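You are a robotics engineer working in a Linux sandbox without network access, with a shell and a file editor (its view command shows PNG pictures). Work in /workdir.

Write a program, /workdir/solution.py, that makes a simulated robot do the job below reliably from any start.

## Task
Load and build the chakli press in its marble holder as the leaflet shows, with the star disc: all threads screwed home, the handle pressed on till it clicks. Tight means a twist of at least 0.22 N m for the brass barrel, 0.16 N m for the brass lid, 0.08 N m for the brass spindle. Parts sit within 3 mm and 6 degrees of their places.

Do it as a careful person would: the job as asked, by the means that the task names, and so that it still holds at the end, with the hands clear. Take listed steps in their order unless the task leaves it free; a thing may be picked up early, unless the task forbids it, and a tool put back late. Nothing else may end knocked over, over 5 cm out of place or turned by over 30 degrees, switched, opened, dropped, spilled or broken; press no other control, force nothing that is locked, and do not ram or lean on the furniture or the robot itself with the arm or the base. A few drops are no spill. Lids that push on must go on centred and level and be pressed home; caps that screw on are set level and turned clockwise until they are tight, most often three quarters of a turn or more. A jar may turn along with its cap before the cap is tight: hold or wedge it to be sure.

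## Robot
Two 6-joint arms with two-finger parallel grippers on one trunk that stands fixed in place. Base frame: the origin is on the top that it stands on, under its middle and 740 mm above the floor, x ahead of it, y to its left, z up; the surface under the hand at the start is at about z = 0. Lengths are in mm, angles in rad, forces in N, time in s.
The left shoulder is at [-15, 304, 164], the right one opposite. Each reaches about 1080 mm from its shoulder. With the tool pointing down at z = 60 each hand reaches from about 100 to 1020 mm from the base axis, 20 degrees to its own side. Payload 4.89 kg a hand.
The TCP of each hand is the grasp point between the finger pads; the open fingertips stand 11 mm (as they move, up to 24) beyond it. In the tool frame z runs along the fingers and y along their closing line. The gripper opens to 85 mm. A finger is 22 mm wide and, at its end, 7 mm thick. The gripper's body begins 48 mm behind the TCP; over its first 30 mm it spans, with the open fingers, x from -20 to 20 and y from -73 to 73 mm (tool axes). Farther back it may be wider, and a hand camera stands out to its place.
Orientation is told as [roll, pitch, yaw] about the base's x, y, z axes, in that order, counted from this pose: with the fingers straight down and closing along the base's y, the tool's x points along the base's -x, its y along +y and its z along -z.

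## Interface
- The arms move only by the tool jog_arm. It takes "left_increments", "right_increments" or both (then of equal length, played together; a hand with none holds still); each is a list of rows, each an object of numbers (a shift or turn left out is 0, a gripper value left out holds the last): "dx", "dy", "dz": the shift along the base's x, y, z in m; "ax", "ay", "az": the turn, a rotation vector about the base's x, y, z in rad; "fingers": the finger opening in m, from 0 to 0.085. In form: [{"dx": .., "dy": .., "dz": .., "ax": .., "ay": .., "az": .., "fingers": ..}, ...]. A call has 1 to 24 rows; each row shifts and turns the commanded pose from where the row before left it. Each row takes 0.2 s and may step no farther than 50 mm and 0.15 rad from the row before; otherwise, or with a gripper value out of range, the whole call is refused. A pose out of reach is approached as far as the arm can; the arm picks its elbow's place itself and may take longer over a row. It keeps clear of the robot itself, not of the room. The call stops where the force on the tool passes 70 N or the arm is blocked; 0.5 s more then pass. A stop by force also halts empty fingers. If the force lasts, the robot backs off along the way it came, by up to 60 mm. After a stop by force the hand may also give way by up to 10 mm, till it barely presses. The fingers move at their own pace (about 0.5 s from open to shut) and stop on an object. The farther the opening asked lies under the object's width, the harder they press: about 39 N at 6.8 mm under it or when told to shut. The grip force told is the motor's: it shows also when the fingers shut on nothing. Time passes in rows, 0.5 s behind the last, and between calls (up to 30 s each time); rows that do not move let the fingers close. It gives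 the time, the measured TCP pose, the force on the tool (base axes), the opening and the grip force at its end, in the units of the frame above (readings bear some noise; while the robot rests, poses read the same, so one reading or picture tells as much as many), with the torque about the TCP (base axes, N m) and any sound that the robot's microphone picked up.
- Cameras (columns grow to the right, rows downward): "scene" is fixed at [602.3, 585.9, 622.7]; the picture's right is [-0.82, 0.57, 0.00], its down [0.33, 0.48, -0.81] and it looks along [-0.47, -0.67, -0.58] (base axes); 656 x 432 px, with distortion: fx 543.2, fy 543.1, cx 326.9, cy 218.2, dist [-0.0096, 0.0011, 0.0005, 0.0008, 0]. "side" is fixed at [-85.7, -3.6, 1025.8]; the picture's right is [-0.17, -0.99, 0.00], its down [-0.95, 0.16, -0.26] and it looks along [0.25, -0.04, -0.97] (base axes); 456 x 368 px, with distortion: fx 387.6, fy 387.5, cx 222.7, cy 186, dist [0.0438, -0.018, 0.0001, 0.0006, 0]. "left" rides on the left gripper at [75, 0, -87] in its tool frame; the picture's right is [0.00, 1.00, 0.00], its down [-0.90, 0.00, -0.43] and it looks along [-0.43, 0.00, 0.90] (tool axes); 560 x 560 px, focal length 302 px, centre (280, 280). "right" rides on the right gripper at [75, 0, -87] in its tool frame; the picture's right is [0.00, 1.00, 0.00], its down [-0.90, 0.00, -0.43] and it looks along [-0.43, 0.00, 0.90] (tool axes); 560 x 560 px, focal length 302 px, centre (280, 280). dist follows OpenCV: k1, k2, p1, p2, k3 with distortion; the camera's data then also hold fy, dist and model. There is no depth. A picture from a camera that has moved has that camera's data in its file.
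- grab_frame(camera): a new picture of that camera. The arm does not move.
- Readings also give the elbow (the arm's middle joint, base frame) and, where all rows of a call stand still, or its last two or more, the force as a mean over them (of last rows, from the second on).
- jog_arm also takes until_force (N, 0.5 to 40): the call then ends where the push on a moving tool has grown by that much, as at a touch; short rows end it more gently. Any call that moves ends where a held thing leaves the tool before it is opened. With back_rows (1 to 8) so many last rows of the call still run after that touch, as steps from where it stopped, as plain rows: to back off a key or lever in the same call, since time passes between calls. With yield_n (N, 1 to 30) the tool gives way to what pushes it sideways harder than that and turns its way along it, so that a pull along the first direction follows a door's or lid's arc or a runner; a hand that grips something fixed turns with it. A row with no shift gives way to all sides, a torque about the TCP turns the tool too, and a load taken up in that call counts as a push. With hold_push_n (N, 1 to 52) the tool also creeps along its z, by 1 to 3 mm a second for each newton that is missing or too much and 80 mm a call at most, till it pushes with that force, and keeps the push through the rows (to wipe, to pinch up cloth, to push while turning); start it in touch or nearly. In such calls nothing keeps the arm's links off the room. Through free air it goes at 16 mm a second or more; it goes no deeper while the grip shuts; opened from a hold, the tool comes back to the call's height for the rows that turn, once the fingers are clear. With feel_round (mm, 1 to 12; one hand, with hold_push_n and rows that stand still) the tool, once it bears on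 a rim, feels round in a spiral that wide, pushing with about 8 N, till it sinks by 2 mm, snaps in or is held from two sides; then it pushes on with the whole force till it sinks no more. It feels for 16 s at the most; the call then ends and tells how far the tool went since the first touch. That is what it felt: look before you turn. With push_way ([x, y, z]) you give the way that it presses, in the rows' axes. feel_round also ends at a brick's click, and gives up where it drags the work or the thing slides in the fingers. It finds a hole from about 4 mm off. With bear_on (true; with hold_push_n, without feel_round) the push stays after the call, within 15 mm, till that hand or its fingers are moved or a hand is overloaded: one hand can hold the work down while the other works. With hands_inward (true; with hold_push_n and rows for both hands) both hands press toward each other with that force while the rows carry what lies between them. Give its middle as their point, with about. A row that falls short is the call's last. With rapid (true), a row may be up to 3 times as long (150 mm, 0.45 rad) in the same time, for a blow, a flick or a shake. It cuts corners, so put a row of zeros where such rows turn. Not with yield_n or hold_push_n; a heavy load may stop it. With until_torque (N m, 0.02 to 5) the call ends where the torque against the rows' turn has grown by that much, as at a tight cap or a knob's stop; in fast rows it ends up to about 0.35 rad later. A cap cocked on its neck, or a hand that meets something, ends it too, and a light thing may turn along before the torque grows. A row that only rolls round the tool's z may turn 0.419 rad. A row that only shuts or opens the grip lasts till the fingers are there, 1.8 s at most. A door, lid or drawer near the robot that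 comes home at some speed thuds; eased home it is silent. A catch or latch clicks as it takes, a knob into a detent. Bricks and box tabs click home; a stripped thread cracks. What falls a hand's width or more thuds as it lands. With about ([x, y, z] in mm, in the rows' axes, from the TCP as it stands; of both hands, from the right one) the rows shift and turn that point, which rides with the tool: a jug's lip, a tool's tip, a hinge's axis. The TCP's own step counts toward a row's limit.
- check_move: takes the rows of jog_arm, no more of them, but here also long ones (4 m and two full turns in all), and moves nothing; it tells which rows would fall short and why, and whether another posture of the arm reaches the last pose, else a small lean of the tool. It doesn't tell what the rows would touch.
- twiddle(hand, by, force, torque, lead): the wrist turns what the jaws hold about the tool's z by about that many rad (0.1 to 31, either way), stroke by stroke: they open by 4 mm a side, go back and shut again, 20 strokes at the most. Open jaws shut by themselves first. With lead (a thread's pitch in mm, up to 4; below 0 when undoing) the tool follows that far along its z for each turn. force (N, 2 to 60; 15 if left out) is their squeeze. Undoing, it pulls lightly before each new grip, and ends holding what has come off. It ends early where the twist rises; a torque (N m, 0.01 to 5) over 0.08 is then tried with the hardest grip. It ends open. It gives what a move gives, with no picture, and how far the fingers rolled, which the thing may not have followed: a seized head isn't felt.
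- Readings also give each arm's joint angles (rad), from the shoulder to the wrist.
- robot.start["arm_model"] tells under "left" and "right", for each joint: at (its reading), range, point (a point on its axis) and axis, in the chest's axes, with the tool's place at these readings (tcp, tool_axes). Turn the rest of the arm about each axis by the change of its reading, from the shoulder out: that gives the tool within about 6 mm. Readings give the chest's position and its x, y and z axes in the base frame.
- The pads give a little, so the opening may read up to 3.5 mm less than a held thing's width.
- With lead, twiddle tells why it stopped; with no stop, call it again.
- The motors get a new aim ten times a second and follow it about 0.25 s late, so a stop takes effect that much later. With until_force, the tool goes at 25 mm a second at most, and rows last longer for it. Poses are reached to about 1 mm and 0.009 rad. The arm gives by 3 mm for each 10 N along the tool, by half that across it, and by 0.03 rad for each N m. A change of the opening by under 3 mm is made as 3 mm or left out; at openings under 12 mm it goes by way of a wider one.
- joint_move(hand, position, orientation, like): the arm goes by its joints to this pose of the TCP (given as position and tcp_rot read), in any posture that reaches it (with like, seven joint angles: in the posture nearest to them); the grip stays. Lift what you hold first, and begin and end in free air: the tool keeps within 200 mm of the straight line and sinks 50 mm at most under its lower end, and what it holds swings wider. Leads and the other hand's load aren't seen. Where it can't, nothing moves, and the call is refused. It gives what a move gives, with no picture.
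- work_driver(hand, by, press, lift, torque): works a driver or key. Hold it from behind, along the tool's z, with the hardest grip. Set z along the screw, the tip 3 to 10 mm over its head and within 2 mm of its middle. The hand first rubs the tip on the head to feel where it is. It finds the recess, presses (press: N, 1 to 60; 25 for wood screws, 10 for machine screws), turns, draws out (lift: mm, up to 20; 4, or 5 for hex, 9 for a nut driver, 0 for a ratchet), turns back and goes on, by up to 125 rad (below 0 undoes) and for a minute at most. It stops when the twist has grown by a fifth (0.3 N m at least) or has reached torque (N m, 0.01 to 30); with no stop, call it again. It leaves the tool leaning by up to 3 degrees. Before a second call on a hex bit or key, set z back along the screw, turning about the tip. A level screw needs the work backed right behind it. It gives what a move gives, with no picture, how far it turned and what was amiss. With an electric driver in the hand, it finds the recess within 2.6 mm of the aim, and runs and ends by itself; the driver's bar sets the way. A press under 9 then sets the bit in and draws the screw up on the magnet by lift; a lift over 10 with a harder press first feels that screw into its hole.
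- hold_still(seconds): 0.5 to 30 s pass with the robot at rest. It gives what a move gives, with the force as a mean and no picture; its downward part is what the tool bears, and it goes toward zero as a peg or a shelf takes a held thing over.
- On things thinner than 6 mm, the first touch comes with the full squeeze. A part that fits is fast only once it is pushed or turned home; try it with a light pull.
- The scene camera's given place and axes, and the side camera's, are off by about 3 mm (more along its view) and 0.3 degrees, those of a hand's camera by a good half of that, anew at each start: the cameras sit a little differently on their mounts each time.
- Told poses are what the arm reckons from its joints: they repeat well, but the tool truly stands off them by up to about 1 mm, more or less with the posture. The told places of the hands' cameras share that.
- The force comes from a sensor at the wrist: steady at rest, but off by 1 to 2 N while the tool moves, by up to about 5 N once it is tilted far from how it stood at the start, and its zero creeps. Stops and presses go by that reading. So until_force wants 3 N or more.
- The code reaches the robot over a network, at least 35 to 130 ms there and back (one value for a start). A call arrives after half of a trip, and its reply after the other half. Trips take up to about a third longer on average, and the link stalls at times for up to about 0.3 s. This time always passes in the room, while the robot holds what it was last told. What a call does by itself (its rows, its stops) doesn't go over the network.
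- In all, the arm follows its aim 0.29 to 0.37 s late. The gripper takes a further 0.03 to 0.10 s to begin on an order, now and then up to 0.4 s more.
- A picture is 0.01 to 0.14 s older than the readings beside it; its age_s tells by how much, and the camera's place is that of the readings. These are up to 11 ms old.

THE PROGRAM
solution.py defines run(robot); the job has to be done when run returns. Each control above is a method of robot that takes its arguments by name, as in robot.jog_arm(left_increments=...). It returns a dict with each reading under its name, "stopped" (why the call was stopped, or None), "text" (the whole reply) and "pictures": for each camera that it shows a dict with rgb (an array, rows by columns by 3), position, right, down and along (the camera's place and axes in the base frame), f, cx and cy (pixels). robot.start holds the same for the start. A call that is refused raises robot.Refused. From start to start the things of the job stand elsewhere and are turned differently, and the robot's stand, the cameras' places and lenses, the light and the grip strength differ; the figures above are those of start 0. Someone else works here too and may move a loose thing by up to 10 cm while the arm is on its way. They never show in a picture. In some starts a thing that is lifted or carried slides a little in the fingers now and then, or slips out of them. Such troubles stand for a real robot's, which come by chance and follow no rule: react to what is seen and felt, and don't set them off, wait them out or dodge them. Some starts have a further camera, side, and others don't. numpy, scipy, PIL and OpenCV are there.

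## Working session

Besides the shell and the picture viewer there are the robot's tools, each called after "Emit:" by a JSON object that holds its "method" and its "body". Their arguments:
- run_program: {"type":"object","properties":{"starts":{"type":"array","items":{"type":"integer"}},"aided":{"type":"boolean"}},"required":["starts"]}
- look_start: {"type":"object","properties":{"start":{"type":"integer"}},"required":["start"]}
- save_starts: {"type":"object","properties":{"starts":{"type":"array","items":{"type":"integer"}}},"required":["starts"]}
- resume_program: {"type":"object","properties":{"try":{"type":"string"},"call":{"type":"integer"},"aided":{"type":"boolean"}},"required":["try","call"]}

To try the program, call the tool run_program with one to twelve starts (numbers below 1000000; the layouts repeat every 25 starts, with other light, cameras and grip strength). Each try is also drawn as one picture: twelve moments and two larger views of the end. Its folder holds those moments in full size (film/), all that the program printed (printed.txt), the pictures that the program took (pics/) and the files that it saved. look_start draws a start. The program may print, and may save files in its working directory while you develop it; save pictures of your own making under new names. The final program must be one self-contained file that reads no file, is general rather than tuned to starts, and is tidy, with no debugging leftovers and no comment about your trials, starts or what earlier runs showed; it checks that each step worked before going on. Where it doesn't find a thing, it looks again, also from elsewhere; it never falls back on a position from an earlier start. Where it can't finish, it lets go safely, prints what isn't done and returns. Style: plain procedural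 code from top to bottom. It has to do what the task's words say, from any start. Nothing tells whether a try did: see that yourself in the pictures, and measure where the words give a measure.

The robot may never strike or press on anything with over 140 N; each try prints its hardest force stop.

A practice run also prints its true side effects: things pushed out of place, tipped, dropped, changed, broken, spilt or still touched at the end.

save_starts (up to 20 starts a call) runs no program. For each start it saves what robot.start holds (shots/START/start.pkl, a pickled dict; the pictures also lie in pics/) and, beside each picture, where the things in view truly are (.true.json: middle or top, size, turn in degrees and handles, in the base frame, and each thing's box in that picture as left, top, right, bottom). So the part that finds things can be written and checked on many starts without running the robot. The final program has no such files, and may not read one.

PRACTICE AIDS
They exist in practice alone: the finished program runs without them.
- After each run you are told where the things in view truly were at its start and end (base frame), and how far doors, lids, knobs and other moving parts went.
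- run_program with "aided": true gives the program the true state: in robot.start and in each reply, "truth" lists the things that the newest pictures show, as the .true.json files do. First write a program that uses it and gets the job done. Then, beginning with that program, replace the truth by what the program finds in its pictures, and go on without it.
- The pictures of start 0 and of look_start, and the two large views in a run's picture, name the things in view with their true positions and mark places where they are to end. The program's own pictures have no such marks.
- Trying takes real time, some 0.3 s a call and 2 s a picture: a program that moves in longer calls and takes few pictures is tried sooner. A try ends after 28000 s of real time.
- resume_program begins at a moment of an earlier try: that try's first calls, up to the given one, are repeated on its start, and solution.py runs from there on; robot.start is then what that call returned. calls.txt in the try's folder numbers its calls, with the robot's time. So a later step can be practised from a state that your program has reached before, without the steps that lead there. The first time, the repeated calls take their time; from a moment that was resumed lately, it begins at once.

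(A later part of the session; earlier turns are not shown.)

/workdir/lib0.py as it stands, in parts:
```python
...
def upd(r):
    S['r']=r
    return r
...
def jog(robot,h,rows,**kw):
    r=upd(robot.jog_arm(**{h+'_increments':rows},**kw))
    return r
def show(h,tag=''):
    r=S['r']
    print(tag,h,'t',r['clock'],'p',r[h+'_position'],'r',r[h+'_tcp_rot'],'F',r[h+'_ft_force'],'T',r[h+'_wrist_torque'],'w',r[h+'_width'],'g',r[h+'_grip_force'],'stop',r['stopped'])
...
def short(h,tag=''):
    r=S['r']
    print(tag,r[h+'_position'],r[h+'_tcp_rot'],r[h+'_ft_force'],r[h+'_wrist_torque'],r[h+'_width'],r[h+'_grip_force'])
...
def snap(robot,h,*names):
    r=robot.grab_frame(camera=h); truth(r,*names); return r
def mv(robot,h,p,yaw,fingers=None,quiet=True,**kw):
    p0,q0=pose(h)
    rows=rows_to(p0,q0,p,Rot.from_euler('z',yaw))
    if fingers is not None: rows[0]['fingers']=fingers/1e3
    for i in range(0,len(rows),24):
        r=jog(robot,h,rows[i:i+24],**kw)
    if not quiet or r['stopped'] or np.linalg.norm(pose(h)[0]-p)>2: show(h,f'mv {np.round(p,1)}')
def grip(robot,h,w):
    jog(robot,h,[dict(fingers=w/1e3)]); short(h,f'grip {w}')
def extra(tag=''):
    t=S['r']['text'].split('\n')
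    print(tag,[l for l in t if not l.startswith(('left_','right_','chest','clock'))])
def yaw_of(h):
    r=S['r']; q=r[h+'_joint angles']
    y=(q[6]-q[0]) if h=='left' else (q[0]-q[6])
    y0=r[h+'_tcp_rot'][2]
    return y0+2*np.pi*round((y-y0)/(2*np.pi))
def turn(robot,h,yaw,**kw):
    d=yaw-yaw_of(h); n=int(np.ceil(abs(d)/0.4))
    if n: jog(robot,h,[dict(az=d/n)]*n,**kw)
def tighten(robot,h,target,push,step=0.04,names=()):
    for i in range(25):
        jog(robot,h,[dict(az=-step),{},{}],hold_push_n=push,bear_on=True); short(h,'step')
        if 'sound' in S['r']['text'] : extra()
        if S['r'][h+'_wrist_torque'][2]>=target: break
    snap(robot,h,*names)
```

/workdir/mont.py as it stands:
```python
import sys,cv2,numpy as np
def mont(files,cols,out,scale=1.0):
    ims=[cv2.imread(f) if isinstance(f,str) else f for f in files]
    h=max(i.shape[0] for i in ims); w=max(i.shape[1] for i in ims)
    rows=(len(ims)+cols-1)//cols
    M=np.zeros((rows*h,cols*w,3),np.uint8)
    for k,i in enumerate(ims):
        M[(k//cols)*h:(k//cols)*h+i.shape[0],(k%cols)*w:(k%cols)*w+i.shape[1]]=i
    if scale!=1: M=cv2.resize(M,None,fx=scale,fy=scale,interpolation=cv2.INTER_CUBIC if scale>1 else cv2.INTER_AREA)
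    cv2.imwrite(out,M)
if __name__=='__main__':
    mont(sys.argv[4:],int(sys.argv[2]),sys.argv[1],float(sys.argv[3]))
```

Emit:
{"method": "resume_program", "body": {"try": "008_start0", "call": 95, "aided": true}}

```text
start 0: the program ran to its end; ended at 205 s after 44 calls; force stops 0; side effects: press piston is still touched; picture: runs/010_start0/film.png
truly, at the start (base frame, mm): marble holder middle [182.0, 2.0, 11.0], turned -83.0 degrees; brass ring middle [239.0, 269.0, 13.0], turned -90.0 degrees; star disc middle [130.0, 227.0, 15.0], turned -90.0 degrees; chilled dough log middle [248.0, -195.0, 32.0], turned -92.0 degrees; brass piston middle [171.0, -192.0, 16.0], turned -92.0 degrees; brass barrel middle [239.0, 182.0, 47.0], turned -90.0 degrees; brass lid middle [164.0, -282.0, 16.0], turned -92.0 degrees; brass spindle middle [244.0, -288.0, 45.0], turned -92.0 degrees; wooden handle middle [91.0, -237.0, 13.0], turned -92.0 degrees; press leaflet middle [483.0, -21.0, 133.0], turned -96.0 degrees; spindle tray middle [171.0, -240.0, 13.0], turned -92.0 degrees
truly, at the end (base frame, mm): marble holder middle [182.0, 3.0, 11.0], turned -83.0 degrees; brass ring middle [182.0, 3.0, 23.0], turned -85.0 degrees; star disc middle [182.0, 3.0, 18.0], turned -93.0 degrees; chilled dough log middle [245.0, -194.0, 32.0], turned -94.0 degrees; brass piston middle [182.0, 2.0, 113.0], turned -92.0 degrees; brass barrel middle [182.0, 3.0, 61.0], turned -103.0 degrees; brass lid middle [164.0, -282.0, 16.0], turned -92.0 degrees; brass spindle middle [244.0, -288.0, 45.0], turned -92.0 degrees; wooden handle middle [91.0, -237.0, 13.0], turned -92.0 degrees; ribbon disc middle [105.0, 172.0, 15.0], turned -90.0 degrees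; disc tray middle [177.0, 227.0, 7.0], turned -90.0 degrees; spindle tray middle [171.0, -240.0, 13.0], turned -92.0 degrees; press leaflet middle [483.0, -21.0, 133.0], turned -96.0 degrees; sev disc middle [105.0, 282.0, 15.0], turned -90.0 degrees
.0, 61.0] -103.0 0 [19.0, 104.0]
   TRUE chilled dough log [248.0, -195.0, 32.0] -92.0 0 [4.0, 60.0]
mv [ 248 -195   70] left t 182.7 p [248.1, -195.3, 69.9] r [-0.002, -0.005, -1.569] F [-0.1, -0.1, 0.4] T [0.0, -0.02, 0.03] w 60.5 g 0.0 stop None
grip 38 [248.1, -195.3, 70.0] [-0.002, -0.007, -1.569] [-0.2, 0.1, 1.1] [-0.04, 0.02, 0.02] 38.5 0.9
mv [ 248 -195  185] left t 185.0 p [248.4, -194.5, 185.3] r [-0.002, 0.0, -1.578] F [-0.3, -0.4, -0.9] T [0.05, -0.05, 0.02] w 38.5 g 0.2 stop None
   TRUE chilled dough log [245.0, -194.0, 32.0] -94.0 0 [4.0, 60.0]
mv [182.    2.5 175. ] left t 187.8 p [181.7, 3.5, 175.5] r [0.004, 0.002, -1.571] F [0.4, -0.1, -0.1] T [0.02, 0.05, 0.03] w 38.5 g 0.1 stop None
   TRUE chilled dough log [245.0, -194.0, 32.0] -94.0 0 [4.0, 60.0]
   TRUE brass barrel [182.0, 3.0, 61.0] -103.0 0 [19.0, 104.0]
touch left t 192.8 p [182.1, 2.9, 126.4] r [0.002, 0.002, -1.571] F [0.1, -0.3, 1.3] T [0.02, -0.01, 0.02] w 38.5 g 0.1 stop stopped in row 22 (left hand): the force on the tool changed by as much as was asked; the commanded pose now lies on the row's line, as far along as the tool got
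   TRUE chilled dough log [245.0, -194.0, 32.0] -94.0 0 [4.0, 60.0]
grip 55 [182.0, 2.9, 126.3] [0.002, 0.002, -1.571] [0.2, 0.1, 0.4] [-0.03, 0.02, 0.02] 55.2 0.1
 ["left joints allow a turn about the tool's z of: [2.443, -3.665]"]
   TRUE chilled dough log [245.0, -194.0, 32.0] -94.0 0 [4.0, 60.0]
   TRUE brass piston [171.0, -192.0, 16.0] -92.0 0 [4.0, 28.0]
mv [ 171 -192   42] left t 198.1 p [171.6, -191.8, 43.1] r [-0.005, -0.004, -1.571] F [0.1, 0.2, 0.8] T [-0.04, -0.02, 0.01] w 45.1 g 0.1 stop None
   TRUE brass piston [171.0, -192.0, 16.0] -92.0 0 [4.0, 28.0]
grip 0 [171.7, -191.7, 42.7] [-0.005, -0.005, -1.571] [0.0, 0.8, 1.2] [-0.06, -0.03, 0.02] 16.1 39.0
   TRUE brass piston [171.0, -192.0, 134.0] -92.0 1 [122.0, 146.0]
mv [182.    2.5 148. ] left t 203.5 p [182.5, 2.9, 148.6] r [0.0, 0.0, -1.571] F [-0.3, 0.1, -0.7] T [-0.03, -0.04, 0.01] w 16.1 g 38.7 stop None
   TRUE brass piston [183.0, 3.0, 122.0] -92.0 0 [110.0, 134.0]
touch left t 205.4 p [182.4, 1.9, 139.9] r [0.0, 0.0, -1.571] F [-1.4, 0.2, -1.9] T [0.04, -0.05, 0.01] w 16.1 g 39.2 stop stopped in row 7 (left hand): the force on the tool changed by as much as was asked; the commanded pose now lies on the row's line, as far along as the tool got
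   TRUE chilled dough log [245.0, -194.0, 32.0] -94.0 0 [4.0, 60.0]
   TRUE brass piston [182.0, 2.0, 113.0] -92.0 0 [101.0, 126.0]
```

```bash
cd /workdir; d=$(ls -d runs/* | tail -1); head -32 $d/printed.txt | cut -c1-170; tail -1 $d/calls.txt
```

```text
grip 0 [182.0, 2.4, 97.0] [0.004, 0.0, -2.782] [0.1, -0.2, 0.2] [0.04, 0.0, -0.01] 44.0 38.7
turn right t 162.4 p [182.3, 2.8, 95.8] r [0.003, -0.002, 0.052] F [-0.5, 0.4, 0.0] T [0.0, 0.03, -0.33] w 44.0 g 39.4 stop stopped in row 15 (right hand): the torque gre
   TRUE marble holder [182.0, 3.0, 11.0] -83.0 0 [0.0, 22.0]
   TRUE brass ring [182.0, 3.0, 23.0] -81.0 0 [14.0, 32.0]
   TRUE brass barrel [182.0, 3.0, 62.0] -98.0 0 [19.0, 104.0]
step [182.3, 3.2, 95.8] [0.005, -0.002, 0.03] [-1.6, -2.3, 8.6] [0.0, -0.01, 0.08] 44.0 38.7
step [182.2, 3.3, 95.8] [0.005, -0.004, -0.002] [-1.8, -2.2, 9.0] [-0.05, -0.03, 0.26] 44.0 38.7
step [182.2, 2.8, 95.8] [0.005, -0.004, -0.033] [-0.9, -2.0, 6.4] [-0.03, 0.02, 0.48] 44.0 38.5
   TRUE marble holder [182.0, 3.0, 11.0] -83.0 0 [0.0, 22.0]
   TRUE brass ring [182.0, 3.0, 23.0] -85.0 0 [14.0, 32.0]
   TRUE brass barrel [182.0, 3.0, 61.0] -103.0 0 [19.0, 104.0]
grip 70 [182.5, 2.8, 93.9] [0.005, -0.004, -0.052] [0.2, -0.1, 0.5] [0.01, 0.04, 0.03] 70.8 0.0
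   TRUE marble holder [182.0, 3.0, 11.0] -83.0 0 [0.0, 22.0]
   TRUE brass ring [182.0, 3.0, 23.0] -85.0 0 [14.0, 32.0]
   TRUE brass barrel [182.0, 3.0, 61.0] -103.0 0 [19.0, 104.0]
goto [  78.8 -137.   660. ] [0.   0.   1.01] right t 177.0 p [78.1, -137.3, 660.2] r [-0.011, -0.001, 1.014] F [0.0, -0.1, 0.0] T [0.01, 0.01, 0.0] w 70.8 g 0.0 stop None
   TRUE brass barrel [182.0, 3.0, 61.0] -103.0 0 [19.0, 104.0]
   TRUE chilled dough log [248.0, -195.0, 32.0] -92.0 0 [4.0, 60.0]
mv [ 248 -195   70] left t 182.7 p [248.1, -195.3, 69.9] r [-0.002, -0.005, -1.569] F [-0.1, -0.1, 0.4] T [0.0, -0.02, 0.03] w 60.5 g 0.0 stop None
grip 38 [248.1, -195.3, 70.0] [-0.002, -0.007, -1.569] [-0.2, 0.1, 1.1] [-0.04, 0.02, 0.02] 38.5 0.9
mv [ 248 -195  185] left t 185.0 p [248.4, -194.5, 185.3] r [-0.002, 0.0, -1.578] F [-0.3, -0.4, -0.9] T [0.05, -0.05, 0.02] w 38.5 g 0.2 stop None
   TRUE chilled dough log [245.0, -194.0, 32.0] -94.0 0 [4.0, 60.0]
mv [182.    2.5 175. ] left t 187.8 p [181.7, 3.5, 175.5] r [0.004, 0.002, -1.571] F [0.4, -0.1, -0.1] T [0.02, 0.05, 0.03] w 38.5 g 0.1 stop None
   TRUE chilled dough log [245.0, -194.0, 32.0] -94.0 0 [4.0, 60.0]
   TRUE brass barrel [182.0, 3.0, 61.0] -103.0 0 [19.0, 104.0]
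touch left t 192.8 p [182.1, 2.9, 126.4] r [0.002, 0.002, -1.571] F [0.1, -0.3, 1.3] T [0.02, -0.01, 0.02] w 38.5 g 0.1 stop stopped in row 22 (left hand): the force on t
   TRUE chilled dough log [245.0, -194.0, 32.0] -94.0 0 [4.0, 60.0]
grip 55 [182.0, 2.9, 126.3] [0.002, 0.002, -1.571] [0.2, 0.1, 0.4] [-0.03, 0.02, 0.02] 55.2 0.1
 ["left joints allow a turn about the tool's z of: [2.443, -3.665]"]
   TRUE chilled dough log [245.0, -194.0, 32.0] -94.0 0 [4.0, 60.0]
   TRUE brass piston [171.0, -192.0, 16.0] -92.0 0 [4.0, 28.0]
mv [ 171 -192   42] left t 198.1 p [171.6, -191.8, 43.1] r [-0.005, -0.004, -1.571] F [0.1, 0.2, 0.8] T [-0.04, -0.02, 0.01] w 45.1 g 0.1 stop None
139 205.4 s grab_frame
```

```bash
cd /workdir; d=$(ls -d runs/* | tail -1); sed -n '96,125p' $d/calls.txt | tr '\n' ';'; cat > body.py <<'E'
def run(robot):
    upd(robot.hold_still(seconds=0.5))
    h='left'; Y=-1.571
    for w in (37.5,37,36.5,36):
        grip(robot,h,45)
        grip(robot,h,w)
        jog(robot,h,[{}]*3); short(h,'   later')
    mv(robot,h,[248,-195,185],Y,quiet=False)
    snap(robot,h,'dough')
    mv(robot,h,[182,2.5,185],Y)
    mv(robot,h,[182,2.5,175],Y,quiet=False)
    snap(robot,h,'dough','barrel')
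    jog(robot,h,[dict(dz=-0.0025)]*24,until_force=3); show(h,'touch')
    snap(robot,h,'dough')
    grip(robot,h,55); extra()
    mv(robot,h,[182,2.5,200],Y,fingers=45)
    snap(robot,h,'dough')
    mv(robot,h,[171,-192,150],Y)
    snap(robot,h,'piston')
    mv(robot,h,[171,-192,42],Y,quiet=False)
    snap(robot,h,'piston')
    grip(robot,h,0)
    mv(robot,h,[171,-192,160],Y)
    snap(robot,h,'piston')
    mv(robot,h,[182,2.5,160],Y)
    mv(robot,h,[182,2.5,148],Y,quiet=False)
    snap(robot,h,'piston')
    for i in range(3):
        jog(robot,h,[dict(dz=-0.002)]*20,until_force=5); short(h,'touch')
        snap(robot,h,'piston','dough')
E
cat lib0.py body.py > solution.py
```

```text
96 153.3 s hold_still;97 156.6 s jog_arm;98 158.4 s jog_arm;99 162.4 s jog_arm;100 162.5 s grab_frame;101 163.7 s jog_arm;102 165.0 s jog_arm;103 166.2 s jog_arm;104 166.3 s grab_frame;105 167.3 s jog_arm;106 168.6 s jog_arm;107 169.8 s jog_arm;108 169.9 s grab_frame;109 172.7 s jog_arm;110 174.8 s jog_arm;111 177.0 s jog_arm;112 179.3 s jog_arm;113 179.3 s grab_frame;114 181.2 s jog_arm;115 181.2 s grab_frame;116 182.7 s jog_arm;117 183.8 s jog_arm;118 185.0 s jog_arm;119 185.1 s grab_frame;120 186.9 s jog_arm;121 187.8 s jog_arm;122 187.8 s grab_frame;123 192.8 s jog_arm;124 192.8 s grab_frame;125 193.9 s jog_arm;
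```

Emit:
{"method": "resume_program", "body": {"try": "010_start0", "call": 116, "aided": true}}

```text
start 0: the program ran to its end; ended at 223 s after 39 calls; force stops 0; side effects: press piston is still touched; press barrel is still touched; picture: runs/011_start0/film.png
truly, at the start (base frame, mm): marble holder middle [182.0, 2.0, 11.0], turned -83.0 degrees; brass ring middle [239.0, 269.0, 13.0], turned -90.0 degrees; star disc middle [130.0, 227.0, 15.0], turned -90.0 degrees; chilled dough log middle [248.0, -195.0, 32.0], turned -92.0 degrees; brass piston middle [171.0, -192.0, 16.0], turned -92.0 degrees; brass barrel middle [239.0, 182.0, 47.0], turned -90.0 degrees; brass lid middle [164.0, -282.0, 16.0], turned -92.0 degrees; brass spindle middle [244.0, -288.0, 45.0], turned -92.0 degrees; wooden handle middle [91.0, -237.0, 13.0], turned -92.0 degrees; press leaflet middle [483.0, -21.0, 133.0], turned -96.0 degrees; spindle tray middle [171.0, -240.0, 13.0], turned -92.0 degrees
truly, at the end (base frame, mm): marble holder middle [182.0, 3.0, 11.0], turned -83.0 degrees; brass ring middle [182.0, 3.0, 23.0], turned -85.0 degrees; chilled dough log middle [181.0, 3.0, 47.0], turned -93.0 degrees; brass piston middle [182.0, 3.0, 95.0], turned -92.0 degrees; brass barrel middle [182.0, 3.0, 62.0], turned -102.0 degrees; brass lid middle [164.0, -282.0, 16.0], turned -92.0 degrees; brass spindle middle [244.0, -288.0, 45.0], turned -92.0 degrees; wooden handle middle [91.0, -237.0, 13.0], turned -92.0 degrees; ribbon disc middle [105.0, 172.0, 15.0], turned -90.0 degrees; disc tray middle [177.0, 227.0, 7.0], turned -90.0 degrees; spindle tray middle [171.0, -240.0, 13.0], turned -92.0 degrees; press leaflet middle [483.0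, -21.0, 133.0], turned -96.0 degrees; sev disc middle [105.0, 282.0, 15.0], turned -90.0 degrees
ter [248.5, -195.3, 70.6] [-0.002, -0.007, -1.569] [0.0, -0.6, 1.3] [0.08, 0.01, 0.02] 36.3 1.0
mv [ 248 -195  185] left t 198.6 p [247.6, -194.6, 185.0] r [0.003, -0.002, -1.569] F [0.4, 0.3, -1.6] T [-0.06, 0.06, -0.02] w 36.1 g 0.9 stop None
   TRUE chilled dough log [248.0, -194.0, 146.0] -92.0 0 [118.0, 174.0]
mv [182.    2.5 175. ] left t 201.3 p [181.5, 2.0, 175.3] r [-0.005, 0.009, -1.569] F [0.8, 0.1, 0.4] T [-0.02, 0.1, 0.01] w 36.1 g 1.1 stop None
   TRUE chilled dough log [182.0, 3.0, 137.0] -92.0 1 [108.0, 165.0]
   TRUE brass barrel [182.0, 3.0, 61.0] -103.0 0 [19.0, 104.0]
touch left t 206.3 p [182.0, 1.4, 126.8] r [-0.003, 0.007, -1.569] F [0.4, 0.0, 0.8] T [-0.02, 0.07, 0.01] w 36.1 g 1.0 stop stopped in row 22 (left hand): the force on the tool changed by as much as was asked; the commanded pose now lies on the row's line, as far along as the tool got
   TRUE chilled dough log [182.0, 2.0, 88.0] -92.0 1 [60.0, 116.0]
grip 55 [182.0, 1.4, 126.8] [-0.005, 0.007, -1.569] [0.6, 0.0, 0.5] [-0.01, 0.06, 0.01] 55.2 0.1
 ["left joints allow a turn about the tool's z of: [2.443, -3.665]"]
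   TRUE chilled dough log [181.0, 3.0, 47.0] -93.0 0 [19.0, 75.0]
   TRUE brass piston [171.0, -192.0, 16.0] -92.0 0 [4.0, 28.0]
mv [ 171 -192   42] left t 211.6 p [171.6, -191.9, 41.7] r [-0.001, -0.002, -1.578] F [0.2, -0.2, 0.7] T [0.02, 0.02, 0.02] w 45.1 g 0.1 stop None
   TRUE brass piston [171.0, -192.0, 16.0] -92.0 0 [4.0, 28.0]
grip 0 [171.7, -191.9, 42.0] [-0.001, -0.003, -1.578] [-0.3, 0.2, 0.9] [-0.05, -0.02, 0.0] 16.1 38.6
   TRUE brass piston [171.0, -191.0, 134.0] -92.0 0 [122.0, 146.0]
mv [182.    2.5 148. ] left t 216.8 p [181.9, 3.2, 148.4] r [0.0, 0.002, -1.569] F [-0.1, -0.9, -1.0] T [0.13, -0.03, 0.02] w 16.1 g 39.2 stop None
   TRUE brass piston [182.0, 3.0, 122.0] -92.0 0 [110.0, 134.0]
touch [182.1, 2.3, 121.5] [0.002, 0.0, -1.571] [-0.2, -0.4, 1.3] [0.03, 0.02, 0.0] 16.1 38.8
   TRUE chilled dough log [181.0, 3.0, 47.0] -93.0 0 [19.0, 75.0]
   TRUE brass piston [182.0, 3.0, 95.0] -92.0 0 [83.0, 108.0]
touch [182.1, 2.3, 121.5] [0.002, 0.0, -1.569] [-0.6, 0.4, 0.8] [-0.04, -0.02, 0.02] 16.1 38.2
   TRUE chilled dough log [181.0, 3.0, 47.0] -93.0 0 [19.0, 75.0]
   TRUE brass piston [182.0, 3.0, 95.0] -92.0 0 [83.0, 108.0]
touch [182.1, 2.2, 121.4] [0.002, 0.0, -1.569] [-0.5, 0.7, 0.4] [-0.05, 0.06, 0.02] 16.1 39.1
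   TRUE chilled dough log [181.0, 3.0, 47.0] -93.0 0 [19.0, 75.0]
   TRUE brass piston [182.0, 3.0, 95.0] -92.0 0 [83.0, 107.0]
```

```bash
cd /workdir; d=$(ls -d runs/* | tail -1); head -12 $d/printed.txt | cut -c1-170; tail -1 $d/calls.txt;  python3 mont.py v/a.png 4 0.85 $(ls $d/pics/*left.png | tail -10 | head -8)
```

```text
grip 45 [248.3, -195.3, 70.2] [-0.002, -0.007, -1.569] [0.0, 0.0, 0.5] [-0.01, 0.01, 0.03] 45.1 0.1
grip 37.5 [248.3, -195.3, 70.3] [-0.002, -0.007, -1.569] [0.0, -0.4, 0.6] [0.03, 0.0, 0.03] 37.6 0.8
   later [248.3, -195.3, 70.3] [-0.002, -0.007, -1.569] [0.2, -0.1, 1.0] [-0.02, 0.01, 0.03] 37.6 0.2
grip 45 [248.3, -195.3, 70.3] [-0.002, -0.007, -1.569] [-0.6, -0.2, 0.7] [0.02, -0.09, 0.03] 45.5 0.0
grip 37 [248.4, -195.4, 70.4] [-0.002, -0.007, -1.569] [-0.2, -0.2, 1.1] [0.02, -0.04, 0.03] 35.6 1.4
   later [248.4, -195.4, 70.4] [-0.002, -0.007, -1.569] [-0.1, -0.2, 1.0] [0.01, -0.02, 0.02] 35.6 0.5
grip 45 [248.4, -195.4, 70.4] [-0.002, -0.007, -1.569] [-0.2, -0.2, 0.4] [0.01, -0.03, 0.03] 44.9 0.1
grip 36.5 [248.4, -195.4, 70.5] [-0.002, -0.007, -1.569] [0.1, -0.2, 1.2] [0.01, 0.02, 0.02] 36.7 0.4
   later [248.4, -195.4, 70.5] [-0.002, -0.007, -1.569] [0.1, -0.3, 1.0] [0.01, 0.02, 0.02] 36.7 0.9
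grip 45 [248.4, -195.4, 70.4] [-0.002, -0.007, -1.569] [0.2, -0.3, 0.8] [0.02, 0.03, 0.02] 44.9 0.2
grip 36 [248.5, -195.3, 70.6] [-0.002, -0.007, -1.569] [0.2, -0.5, 1.6] [0.08, 0.05, 0.02] 36.3 1.3
   later [248.5, -195.3, 70.6] [-0.002, -0.007, -1.569] [0.0, -0.6, 1.3] [0.08, 0.01, 0.02] 36.3 1.0
155 223.0 s grab_frame
```

View /workdir/v/a.png

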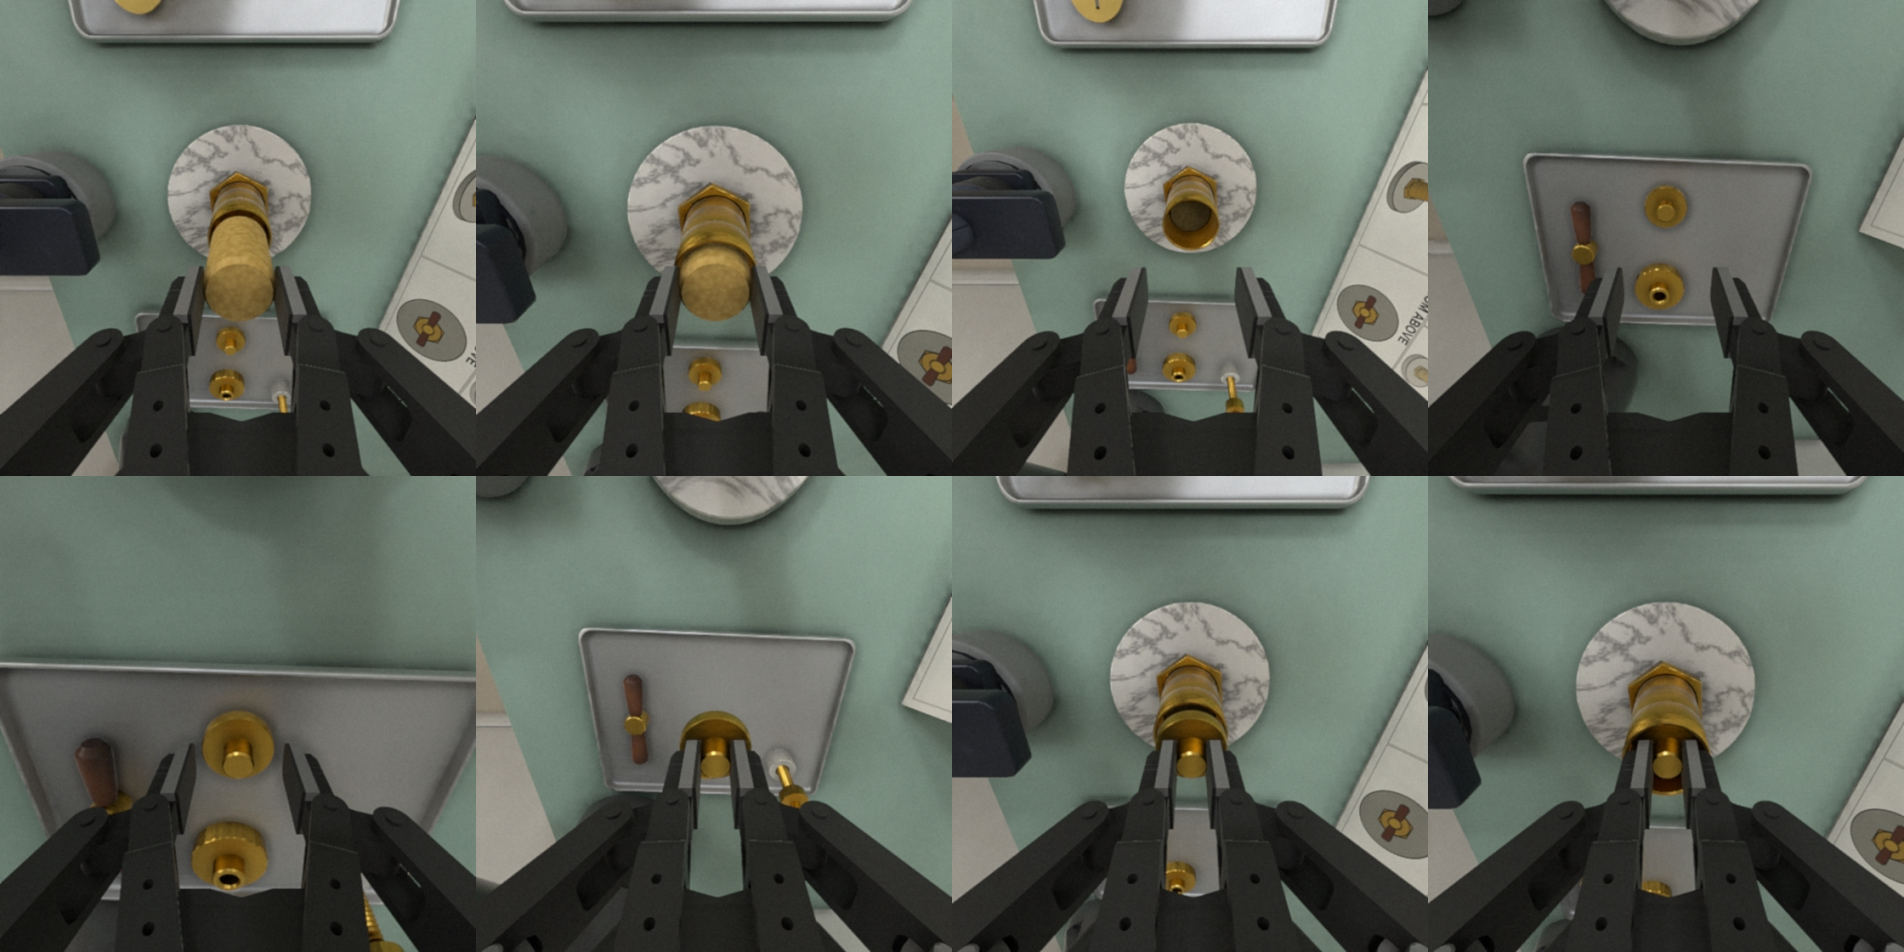

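```bash
cd /workdir; cat >> lib0.py <<'E'
def screw(robot,h,width,names,strokes=8,push=4,thr=0.08,rate=0.25,first=True):
    hi=1.5 if h=='left' else 3.7
    for k in range(strokes):
        if k or not first:
            grip(robot,h,width+9); turn(robot,h,hi); grip(robot,h,0)
        n=min(24,int((yaw_of(h)-(hi-5.4))/rate))
        r=jog(robot,h,[dict(az=-rate)]*n,hold_push_n=push,until_torque=thr); show(h,'stroke')
        snap(robot,h,*names)
        if r['stopped']: break
E
cat > body.py <<'E'
def run(robot):
    upd(robot.hold_still(seconds=0.5))
    h='left'; Y=-1.571
    mv(robot,h,[182,2.5,129],Y)
    grip(robot,h,26)
    mv(robot,h,[182,2.5,180],Y,fingers=70)
    snap(robot,h,'piston')
    mv(robot,h,[164,-282,180],Y)
    snap(robot,h,'lid')
    mv(robot,h,[164,-282,27],Y,quiet=False)
    snap(robot,h,'lid')
    grip(robot,h,0)
    mv(robot,h,[164,-282,160],Y)
    snap(robot,h,'lid')
    mv(robot,h,[182,2.5,160],Y)
    turn(robot,h,1.5)
    mv(robot,h,[182,2.5,135],1.5,quiet=False)
    snap(robot,h,'lid')
    jog(robot,h,[dict(dz=-0.001)]*24,until_force=6); short(h,'touch')
    snap(robot,h,'lid')
    screw(robot,h,53,('lid',))
    tighten(robot,h,0.26,8,step=0.02,names=('lid','holder','barrel'))
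    grip(robot,h,70)
    mv(robot,h,[182,2.5,200],yaw_of(h))
    turn(robot,h,Y)
    snap(robot,h,'lid')
E
cat lib0.py body.py > solution.py
```

```text
(no output)
```

Emit:
{"method": "resume_program", "body": {"try": "011_start0", "call": 155, "aided": true}}

```text
start 0: the program ran to its end; ended at 302 s after 54 calls; force stops 0; side effects: none; picture: runs/012_start0/film.png
truly, at the start (base frame, mm): marble holder middle [182.0, 2.0, 11.0], turned -83.0 degrees; brass ring middle [239.0, 269.0, 13.0], turned -90.0 degrees; star disc middle [130.0, 227.0, 15.0], turned -90.0 degrees; chilled dough log middle [248.0, -195.0, 32.0], turned -92.0 degrees; brass piston middle [171.0, -192.0, 16.0], turned -92.0 degrees; brass barrel middle [239.0, 182.0, 47.0], turned -90.0 degrees; brass lid middle [164.0, -282.0, 16.0], turned -92.0 degrees; brass spindle middle [244.0, -288.0, 45.0], turned -92.0 degrees; wooden handle middle [91.0, -237.0, 13.0], turned -92.0 degrees; press leaflet middle [483.0, -21.0, 133.0], turned -96.0 degrees; spindle tray middle [171.0, -240.0, 13.0], turned -92.0 degrees
truly, at the end (base frame, mm): marble holder middle [182.0, 2.0, 11.0], turned -83.0 degrees; brass ring middle [182.0, 2.0, 23.0], turned -86.0 degrees; star disc middle [183.0, 3.0, 18.0], turned -93.0 degrees; chilled dough log middle [182.0, 2.0, 47.0], turned -93.0 degrees; brass piston middle [183.0, 3.0, 87.0], turned -93.0 degrees; brass barrel middle [182.0, 2.0, 61.0], turned -103.0 degrees; brass lid middle [182.0, 2.0, 106.0], turned 88.0 degrees; brass spindle middle [244.0, -288.0, 45.0], turned -92.0 degrees; wooden handle middle [91.0, -237.0, 13.0], turned -92.0 degrees; ribbon disc middle [105.0, 172.0, 15.0], turned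 -90.0 degrees; disc tray middle [177.0, 227.0, 7.0], turned -90.0 degrees; spindle tray middle [171.0, -240.0, 13.0], turned -92.0 degrees; press leaflet middle [483.0, -21.0, 133.0], turned -96.0 degrees; sev disc middle [105.0, 282.0, 15.0], turned -90.0 degrees
6] [-0.2, -0.6, -0.2] [0.08, -0.03, 0.01] 62.0 0.1
grip 0 [182.3, 2.3, 118.5] [0.003, -0.002, 1.506] [-2.7, 1.9, 1.4] [-0.03, 0.0, 0.02] 52.8 38.6
stroke left t 271.2 p [182.2, 2.7, 116.6] r [0.0, -0.002, 2.536] F [-2.4, 1.2, 3.7] T [-0.07, -0.19, 0.03] w 52.8 g 38.5 stop None
   TRUE brass lid [182.0, 3.0, 107.0] -99.0 0 [95.0, 119.0]
grip 62 [182.1, 2.5, 115.7] [0.0, -0.002, 2.541] [-0.6, 0.0, 0.3] [0.01, -0.1, 0.01] 62.5 0.1
grip 0 [182.4, 2.3, 116.2] [-0.002, 0.0, 1.496] [-0.7, -0.2, 0.5] [0.04, -0.02, 0.01] 52.8 38.2
stroke left t 281.4 p [182.0, 2.7, 115.3] r [-0.005, 0.002, -1.25] F [-0.8, 1.6, -0.2] T [-0.12, 0.01, -0.15] w 52.8 g 38.2 stop stopped in row 12 (left hand): the torque grew by the amount asked; the commanded pose is now the measured one
   TRUE brass lid [182.0, 2.0, 106.0] 103.0 0 [94.0, 118.0]
step [182.3, 2.7, 115.3] [-0.005, 0.001, -1.264] [-2.0, 2.9, 7.8] [-0.04, 0.0, 0.07] 52.8 39.1
step [182.5, 2.7, 115.3] [-0.005, 0.002, -1.279] [-2.1, 2.9, 11.1] [0.06, 0.08, 0.17] 52.8 39.4
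step [182.5, 2.7, 115.4] [-0.005, 0.002, -1.302] [-1.0, 1.9, 8.3] [0.11, 0.17, 0.17] 52.8 38.5
step [182.5, 2.7, 115.4] [-0.005, 0.002, -1.318] [-1.6, 1.2, 8.6] [0.19, 0.11, 0.19] 52.8 38.7
step [182.5, 2.7, 115.4] [-0.005, 0.002, -1.337] [-1.7, 1.5, 8.9] [0.16, 0.08, 0.19] 52.8 38.9
step [182.5, 2.7, 115.4] [-0.005, 0.002, -1.358] [-1.7, 2.0, 8.3] [0.09, 0.09, 0.22] 52.8 38.4
step [182.5, 2.7, 115.3] [-0.005, 0.002, -1.377] [-1.8, 2.5, 8.6] [0.01, 0.07, 0.22] 52.8 38.7
step [182.5, 2.7, 115.3] [-0.005, 0.002, -1.396] [-1.9, 2.4, 8.5] [0.04, 0.04, 0.25] 52.8 38.8
step [182.5, 2.7, 115.3] [-0.005, 0.002, -1.417] [-2.2, 3.0, 8.9] [-0.04, 0.0, 0.24] 52.8 38.7
step [182.4, 2.8, 115.3] [-0.005, 0.002, -1.438] [-2.6, 2.5, 8.6] [0.07, -0.01, 0.24] 52.8 38.6
step [182.4, 2.8, 115.3] [-0.005, 0.002, -1.457] [-2.4, 2.2, 8.8] [0.05, -0.03, 0.25] 52.8 38.8
step [182.2, 2.9, 115.3] [-0.005, 0.002, -1.477] [-1.9, 2.3, 8.6] [0.08, 0.12, 0.25] 52.8 38.2
step [182.1, 2.9, 115.3] [-0.006, 0.002, -1.496] [-1.1, 1.7, 5.6] [0.01, 0.08, 0.25] 52.8 39.1
step [182.1, 2.9, 115.3] [-0.005, 0.002, -1.515] [-1.8, 2.2, 8.1] [0.05, 0.08, 0.28] 52.8 38.9
   TRUE marble holder [182.0, 2.0, 11.0] -83.0 0 [0.0, 22.0]
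   TRUE brass barrel [182.0, 2.0, 61.0] -103.0 0 [19.0, 104.0]
   TRUE brass lid [182.0, 2.0, 106.0] 88.0 0 [94.0, 118.0]
grip 70 [182.2, 3.0, 113.1] [-0.005, 0.002, -1.524] [0.0, 0.0, 0.4] [-0.02, 0.01, 0.01] 70.0 0.0
   TRUE brass lid [182.0, 2.0, 106.0] 88.0 0 [94.0, 118.0]
```

```bash
cd /workdir; d=$(ls -d runs/* | tail -1); head -18 $d/printed.txt | cut -c1-170; tail -1 $d/calls.txt
```

```text
grip 26 [182.4, 2.5, 129.3] [0.002, 0.0, -1.578] [-0.2, -0.2, -0.1] [0.03, -0.05, -0.01] 26.0 0.1
   TRUE brass piston [183.0, 3.0, 87.0] -93.0 0 [75.0, 99.0]
   TRUE brass lid [164.0, -282.0, 16.0] -92.0 0 [4.0, 28.0]
mv [ 164 -282   27] left t 230.8 p [164.6, -280.7, 27.6] r [0.002, 0.002, -1.569] F [0.1, 0.6, 0.3] T [-0.09, 0.02, 0.02] w 70.0 g 0.0 stop None
   TRUE brass lid [164.0, -282.0, 16.0] -92.0 0 [4.0, 28.0]
grip 0 [164.5, -280.7, 27.9] [0.002, 0.0, -1.569] [0.6, -0.5, 0.3] [0.06, 0.09, 0.02] 52.8 38.7
   TRUE brass lid [164.0, -283.0, 148.0] -92.0 0 [136.0, 160.0]
mv [182.    2.5 135. ] left t 239.7 p [181.8, 2.6, 135.2] r [0.0, -0.005, 1.501] F [-0.1, 0.1, -1.0] T [-0.03, -0.02, 0.0] w 52.8 g 38.6 stop None
   TRUE brass lid [182.0, 3.0, 123.0] 84.0 0 [111.0, 135.0]
touch [181.8, 2.3, 123.9] [0.0, -0.005, 1.501] [-0.2, 0.5, 0.8] [-0.07, 0.02, 0.02] 52.8 38.6
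   TRUE brass lid [182.0, 3.0, 112.0] 84.0 0 [100.0, 124.0]
stroke left t 248.2 p [182.4, 2.5, 122.3] r [0.0, 0.002, 2.533] F [-0.9, 0.4, 3.6] T [0.05, 0.0, 0.05] w 52.8 g 38.8 stop None
   TRUE brass lid [182.0, 3.0, 110.0] 143.0 0 [98.0, 122.0]
grip 62 [182.4, 2.5, 122.2] [0.0, 0.002, 2.531] [0.2, -0.2, 0.5] [0.03, 0.03, 0.0] 62.5 0.1
grip 0 [181.9, 2.4, 121.4] [0.002, -0.002, 1.506] [-1.5, 0.7, -0.1] [-0.05, -0.11, 0.04] 52.8 38.6
stroke left t 259.6 p [182.1, 2.5, 119.6] r [0.0, -0.002, 2.538] F [-0.8, 0.6, 3.2] T [0.08, 0.04, 0.04] w 52.8 g 39.4 stop None
   TRUE brass lid [182.0, 3.0, 109.0] -158.0 0 [97.0, 121.0]
grip 62 [182.2, 2.6, 118.5] [0.0, -0.002, 2.536] [-0.2, -0.6, -0.2] [0.08, -0.03, 0.01] 62.0 0.1
209 302.1 s grab_frame
```

```bash
cd /workdir; cat > body.py <<'E'
def run(robot):
    upd(robot.hold_still(seconds=0.5))
    h='left'; Y=-1.571
    mv(robot,h,[244,-288,200],Y,fingers=45)
    snap(robot,h,'spindle')
    mv(robot,h,[244,-288,130],Y)
    snap(robot,h,'spindle')
    mv(robot,h,[244,-288,80],Y,quiet=False)
    grip(robot,h,0)
    snap(robot,h,'brass spindle')
    mv(robot,h,[244,-288,125],Y)
    mv(robot,h,[244,-288,220],Y)
    snap(robot,h,'brass spindle')
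    mv(robot,h,[182,2.5,220],Y)
    turn(robot,h,1.5)
    mv(robot,h,[182,2.5,200],1.5,quiet=False)
    snap(robot,h,'brass spindle')
    jog(robot,h,[dict(dz=-0.001)]*24,until_force=5); short(h,'touch')
    snap(robot,h,'brass spindle')
    screw(robot,h,26,('brass spindle',),strokes=14,thr=0.06)
    tighten(robot,h,0.15,5,step=0.03,names=('lid','holder','brass spindle','piston'))
    grip(robot,h,45)
    mv(robot,h,[182,2.5,240],yaw_of(h))
    turn(robot,h,Y)
    snap(robot,h,'spindle','piston','dough')
E
cat lib0.py body.py > solution.py
```

```text
(no output)
```

Emit:
{"method": "resume_program", "body": {"try": "012_start0", "call": 209, "aided": true}}

```text
start 0: the program ran to its end; ended at 380 s after 51 calls; force stops 0; side effects: none; picture: runs/013_start0/film.png
truly, at the start (base frame, mm): marble holder middle [182.0, 2.0, 11.0], turned -83.0 degrees; brass ring middle [239.0, 269.0, 13.0], turned -90.0 degrees; star disc middle [130.0, 227.0, 15.0], turned -90.0 degrees; chilled dough log middle [248.0, -195.0, 32.0], turned -92.0 degrees; brass piston middle [171.0, -192.0, 16.0], turned -92.0 degrees; brass barrel middle [239.0, 182.0, 47.0], turned -90.0 degrees; brass lid middle [164.0, -282.0, 16.0], turned -92.0 degrees; brass spindle middle [244.0, -288.0, 45.0], turned -92.0 degrees; wooden handle middle [91.0, -237.0, 13.0], turned -92.0 degrees; press leaflet middle [483.0, -21.0, 133.0], turned -96.0 degrees; spindle tray middle [171.0, -240.0, 13.0], turned -92.0 degrees
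truly, at the end (base frame, mm): marble holder middle [182.0, 2.0, 11.0], turned -83.0 degrees; brass ring middle [183.0, 2.0, 23.0], turned -84.0 degrees; brass barrel middle [183.0, 2.0, 61.0], turned -102.0 degrees; brass lid middle [183.0, 2.0, 106.0], turned 90.0 degrees; brass spindle middle [183.0, 2.0, 145.0], turned 92.0 degrees; wooden handle middle [91.0, -237.0, 13.0], turned -92.0 degrees; ribbon disc middle [105.0, 172.0, 15.0], turned -90.0 degrees; disc tray middle [177.0, 227.0, 7.0], turned -90.0 degrees; press leaflet middle [483.0, -21.0, 133.0], turned -96.0 degrees; spindle tray middle [171.0, -240.0, 13.0], turned -92.0 degrees; sev disc middle [105.0, 282.0, 15.0], turned -90.0 degrees
 [110.0, 192.0]
grip 35 [182.0, 2.4, 184.9] [-0.002, -0.002, 2.538] [0.2, -0.9, 0.7] [0.11, 0.03, 0.0] 35.6 0.1
grip 0 [182.0, 2.5, 184.8] [-0.002, -0.001, 1.497] [0.2, 0.0, 1.6] [-0.03, 0.03, 0.02] 25.5 38.6
stroke left t 345.9 p [182.1, 2.4, 182.7] r [-0.003, -0.002, 2.531] F [-0.1, 0.3, 3.3] T [0.01, 0.01, 0.03] w 25.5 g 39.0 stop None
   TRUE brass spindle [182.0, 2.0, 149.0] -99.0 0 [108.0, 190.0]
grip 35 [182.1, 2.6, 181.6] [-0.003, -0.002, 2.529] [0.5, 0.1, 0.7] [-0.03, 0.05, 0.03] 35.6 0.0
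grip 0 [182.2, 2.4, 182.2] [0.0, -0.004, 1.503] [-0.4, -0.7, 1.2] [0.07, 0.01, 0.0] 25.5 38.9
stroke left t 357.1 p [182.0, 2.6, 180.0] r [-0.002, -0.004, 2.531] F [0.1, 0.0, 3.9] T [0.06, 0.07, 0.02] w 25.5 g 38.4 stop None
   TRUE brass spindle [182.0, 2.0, 147.0] -40.0 0 [106.0, 188.0]
grip 35 [182.1, 2.3, 179.0] [-0.002, -0.003, 2.538] [-0.7, 0.1, 0.7] [-0.04, -0.1, 0.01] 35.2 0.1
grip 0 [182.0, 2.4, 179.2] [-0.001, -0.003, 1.5] [0.0, 0.3, 1.2] [-0.06, 0.04, 0.01] 25.5 39.0
stroke left t 368.0 p [182.2, 2.4, 177.6] r [-0.004, -0.003, -2.29] F [0.1, 0.6, 1.1] T [-0.1, 0.01, -0.1] w 25.5 g 38.6 stop stopped in row 17 (left hand): the torque grew by the amount asked; the commanded pose is now the measured one
   TRUE brass spindle [182.0, 2.0, 145.0] 103.0 0 [104.0, 186.0]
step [182.2, 2.3, 177.5] [-0.003, -0.004, -2.311] [-1.2, 1.4, 6.2] [-0.03, -0.05, 0.11] 25.5 38.8
step [182.3, 2.3, 177.5] [-0.003, -0.004, -2.337] [-0.9, 1.1, 6.7] [-0.01, -0.01, 0.12] 25.5 38.7
step [182.5, 2.3, 177.5] [-0.003, -0.004, -2.37] [-1.0, 1.2, 6.3] [-0.03, -0.05, 0.11] 25.5 38.7
step [182.6, 2.2, 177.5] [-0.003, -0.003, -2.401] [-0.7, 0.0, 3.9] [0.08, -0.05, 0.03] 25.5 38.4
step [182.7, 2.2, 177.5] [-0.004, -0.003, -2.429] [-0.8, 0.4, 6.3] [0.11, 0.01, 0.13] 25.5 38.5
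step [182.7, 2.2, 177.5] [-0.003, -0.004, -2.455] [-0.2, 0.1, 3.7] [0.06, 0.04, 0.14] 25.5 39.1
step [182.7, 2.2, 177.5] [-0.003, -0.004, -2.489] [-1.8, -0.1, 6.0] [0.17, -0.12, 0.15] 25.5 39.4
   TRUE marble holder [182.0, 2.0, 11.0] -83.0 0 [0.0, 22.0]
   TRUE brass piston [183.0, 3.0, 87.0] -92.0 0 [75.0, 99.0]
   TRUE brass lid [183.0, 2.0, 106.0] 90.0 0 [94.0, 118.0]
   TRUE brass spindle [183.0, 2.0, 145.0] 92.0 0 [104.0, 186.0]
grip 45 [182.6, 2.2, 175.4] [-0.003, -0.004, -2.489] [-0.5, -0.6, 1.1] [0.06, -0.08, 0.0] 45.1 0.0
   TRUE brass piston [183.0, 3.0, 87.0] -92.0 0 [75.0, 99.0]
   TRUE brass spindle [183.0, 2.0, 145.0] 92.0 0 [104.0, 186.0]
   TRUE spindle tray [171.0, -240.0, 13.0] -92.0 0 [0.0, 26.0]
```

```bash
cd /workdir; d=$(ls -d runs/* | tail -1); grep -v '^grip' $d/printed.txt | head -22 | cut -c1-150; tail -1 $d/calls.txt
```

```text
   TRUE brass spindle [244.0, -288.0, 45.0] -92.0 0 [4.0, 86.0]
   TRUE spindle tray [171.0, -240.0, 13.0] -92.0 0 [0.0, 26.0]
   TRUE brass spindle [244.0, -288.0, 45.0] -92.0 0 [4.0, 86.0]
   TRUE spindle tray [171.0, -240.0, 13.0] -92.0 0 [0.0, 26.0]
mv [ 244 -288   80] left t 307.7 p [244.2, -288.2, 79.7] r [0.003, 0.0, -1.573] F [-0.1, -0.5, 0.9] T [0.06, -0.01, 0.02] w 45.1 g 0.2 stop None
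   TRUE brass spindle [244.0, -288.0, 45.0] -92.0 0 [4.0, 86.0]
   TRUE brass spindle [243.0, -287.0, 185.0] -92.0 0 [144.0, 226.0]
mv [182.    2.5 200. ] left t 317.1 p [181.9, 2.3, 200.0] r [0.0, -0.004, 1.503] F [0.6, 0.1, -0.4] T [-0.03, 0.07, 0.03] w 25.5 g 39.0 stop None
   TRUE brass spindle [182.0, 2.0, 165.0] 84.0 0 [124.0, 206.0]
touch [181.8, 2.3, 190.6] [0.0, -0.002, 1.503] [0.3, 0.5, -2.0] [-0.06, 0.02, 0.02] 25.5 38.2
   TRUE brass spindle [182.0, 2.0, 155.0] 84.0 0 [114.0, 196.0]
stroke left t 324.9 p [181.6, 2.4, 188.3] r [-0.002, 0.0, 2.543] F [0.1, 1.2, 0.8] T [0.05, 0.25, 0.02] w 25.5 g 38.2 stop None
   TRUE brass spindle [182.0, 2.0, 153.0] 143.0 0 [112.0, 194.0]
stroke left t 335.3 p [182.4, 2.5, 185.9] r [-0.002, -0.002, 2.529] F [0.2, 0.0, 4.1] T [0.04, 0.03, 0.01] w 25.5 g 39.0 stop None
   TRUE brass spindle [182.0, 2.0, 151.0] -158.0 0 [110.0, 192.0]
stroke left t 345.9 p [182.1, 2.4, 182.7] r [-0.003, -0.002, 2.531] F [-0.1, 0.3, 3.3] T [0.01, 0.01, 0.03] w 25.5 g 39.0 stop None
   TRUE brass spindle [182.0, 2.0, 149.0] -99.0 0 [108.0, 190.0]
stroke left t 357.1 p [182.0, 2.6, 180.0] r [-0.002, -0.004, 2.531] F [0.1, 0.0, 3.9] T [0.06, 0.07, 0.02] w 25.5 g 38.4 stop None
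   TRUE brass spindle [182.0, 2.0, 147.0] -40.0 0 [106.0, 188.0]
stroke left t 368.0 p [182.2, 2.4, 177.6] r [-0.004, -0.003, -2.29] F [0.1, 0.6, 1.1] T [-0.1, 0.01, -0.1] w 25.5 g 38.6 stop stopped in row 17 (left 
   TRUE brass spindle [182.0, 2.0, 145.0] 103.0 0 [104.0, 186.0]
step [182.2, 2.3, 177.5] [-0.003, -0.004, -2.311] [-1.2, 1.4, 6.2] [-0.03, -0.05, 0.11] 25.5 38.8
260 380.2 s grab_frame
```

```bash
cd /workdir; cat > body.py <<'E'
def run(robot):
    upd(robot.hold_still(seconds=0.5))
    h='left'; Y=-1.571-np.radians(2)
    mv(robot,h,[120,-150,240],Y,fingers=40)
    mv(robot,h,[91,-237,130],Y)
    snap(robot,h,'handle')
    mv(robot,h,[91,-237,32],Y,quiet=False)
    snap(robot,h,'handle')
    grip(robot,h,0)
    mv(robot,h,[91,-237,130],Y)
    snap(robot,h,'handle')
    mv(robot,h,[120,-150,240],Y)
    Y=-1.571+np.radians(7)
    mv(robot,h,[182.6,2.2,240],Y)
    snap(robot,h,'handle')
    mv(robot,h,[182.6,2.2,220],Y,quiet=False)
    snap(robot,h,'handle')
    jog(robot,h,[dict(dz=-0.001)]*24,until_force=5); short(h,'touch'); extra()
    snap(robot,h,'handle')
    for i in range(12):
        jog(robot,h,[dict(dz=-0.001),{},{}]); short(h,'push'); extra()
        if i%3==2: snap(robot,h,'handle')
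E
cat lib0.py body.py > solution.py; sed -i "s/if not l.startswith(('left_','right_','chest','clock'))/if not l.startswith(('left','right','chest','clock'))/" lib0.py solution.py
```

```text
(no output)
```

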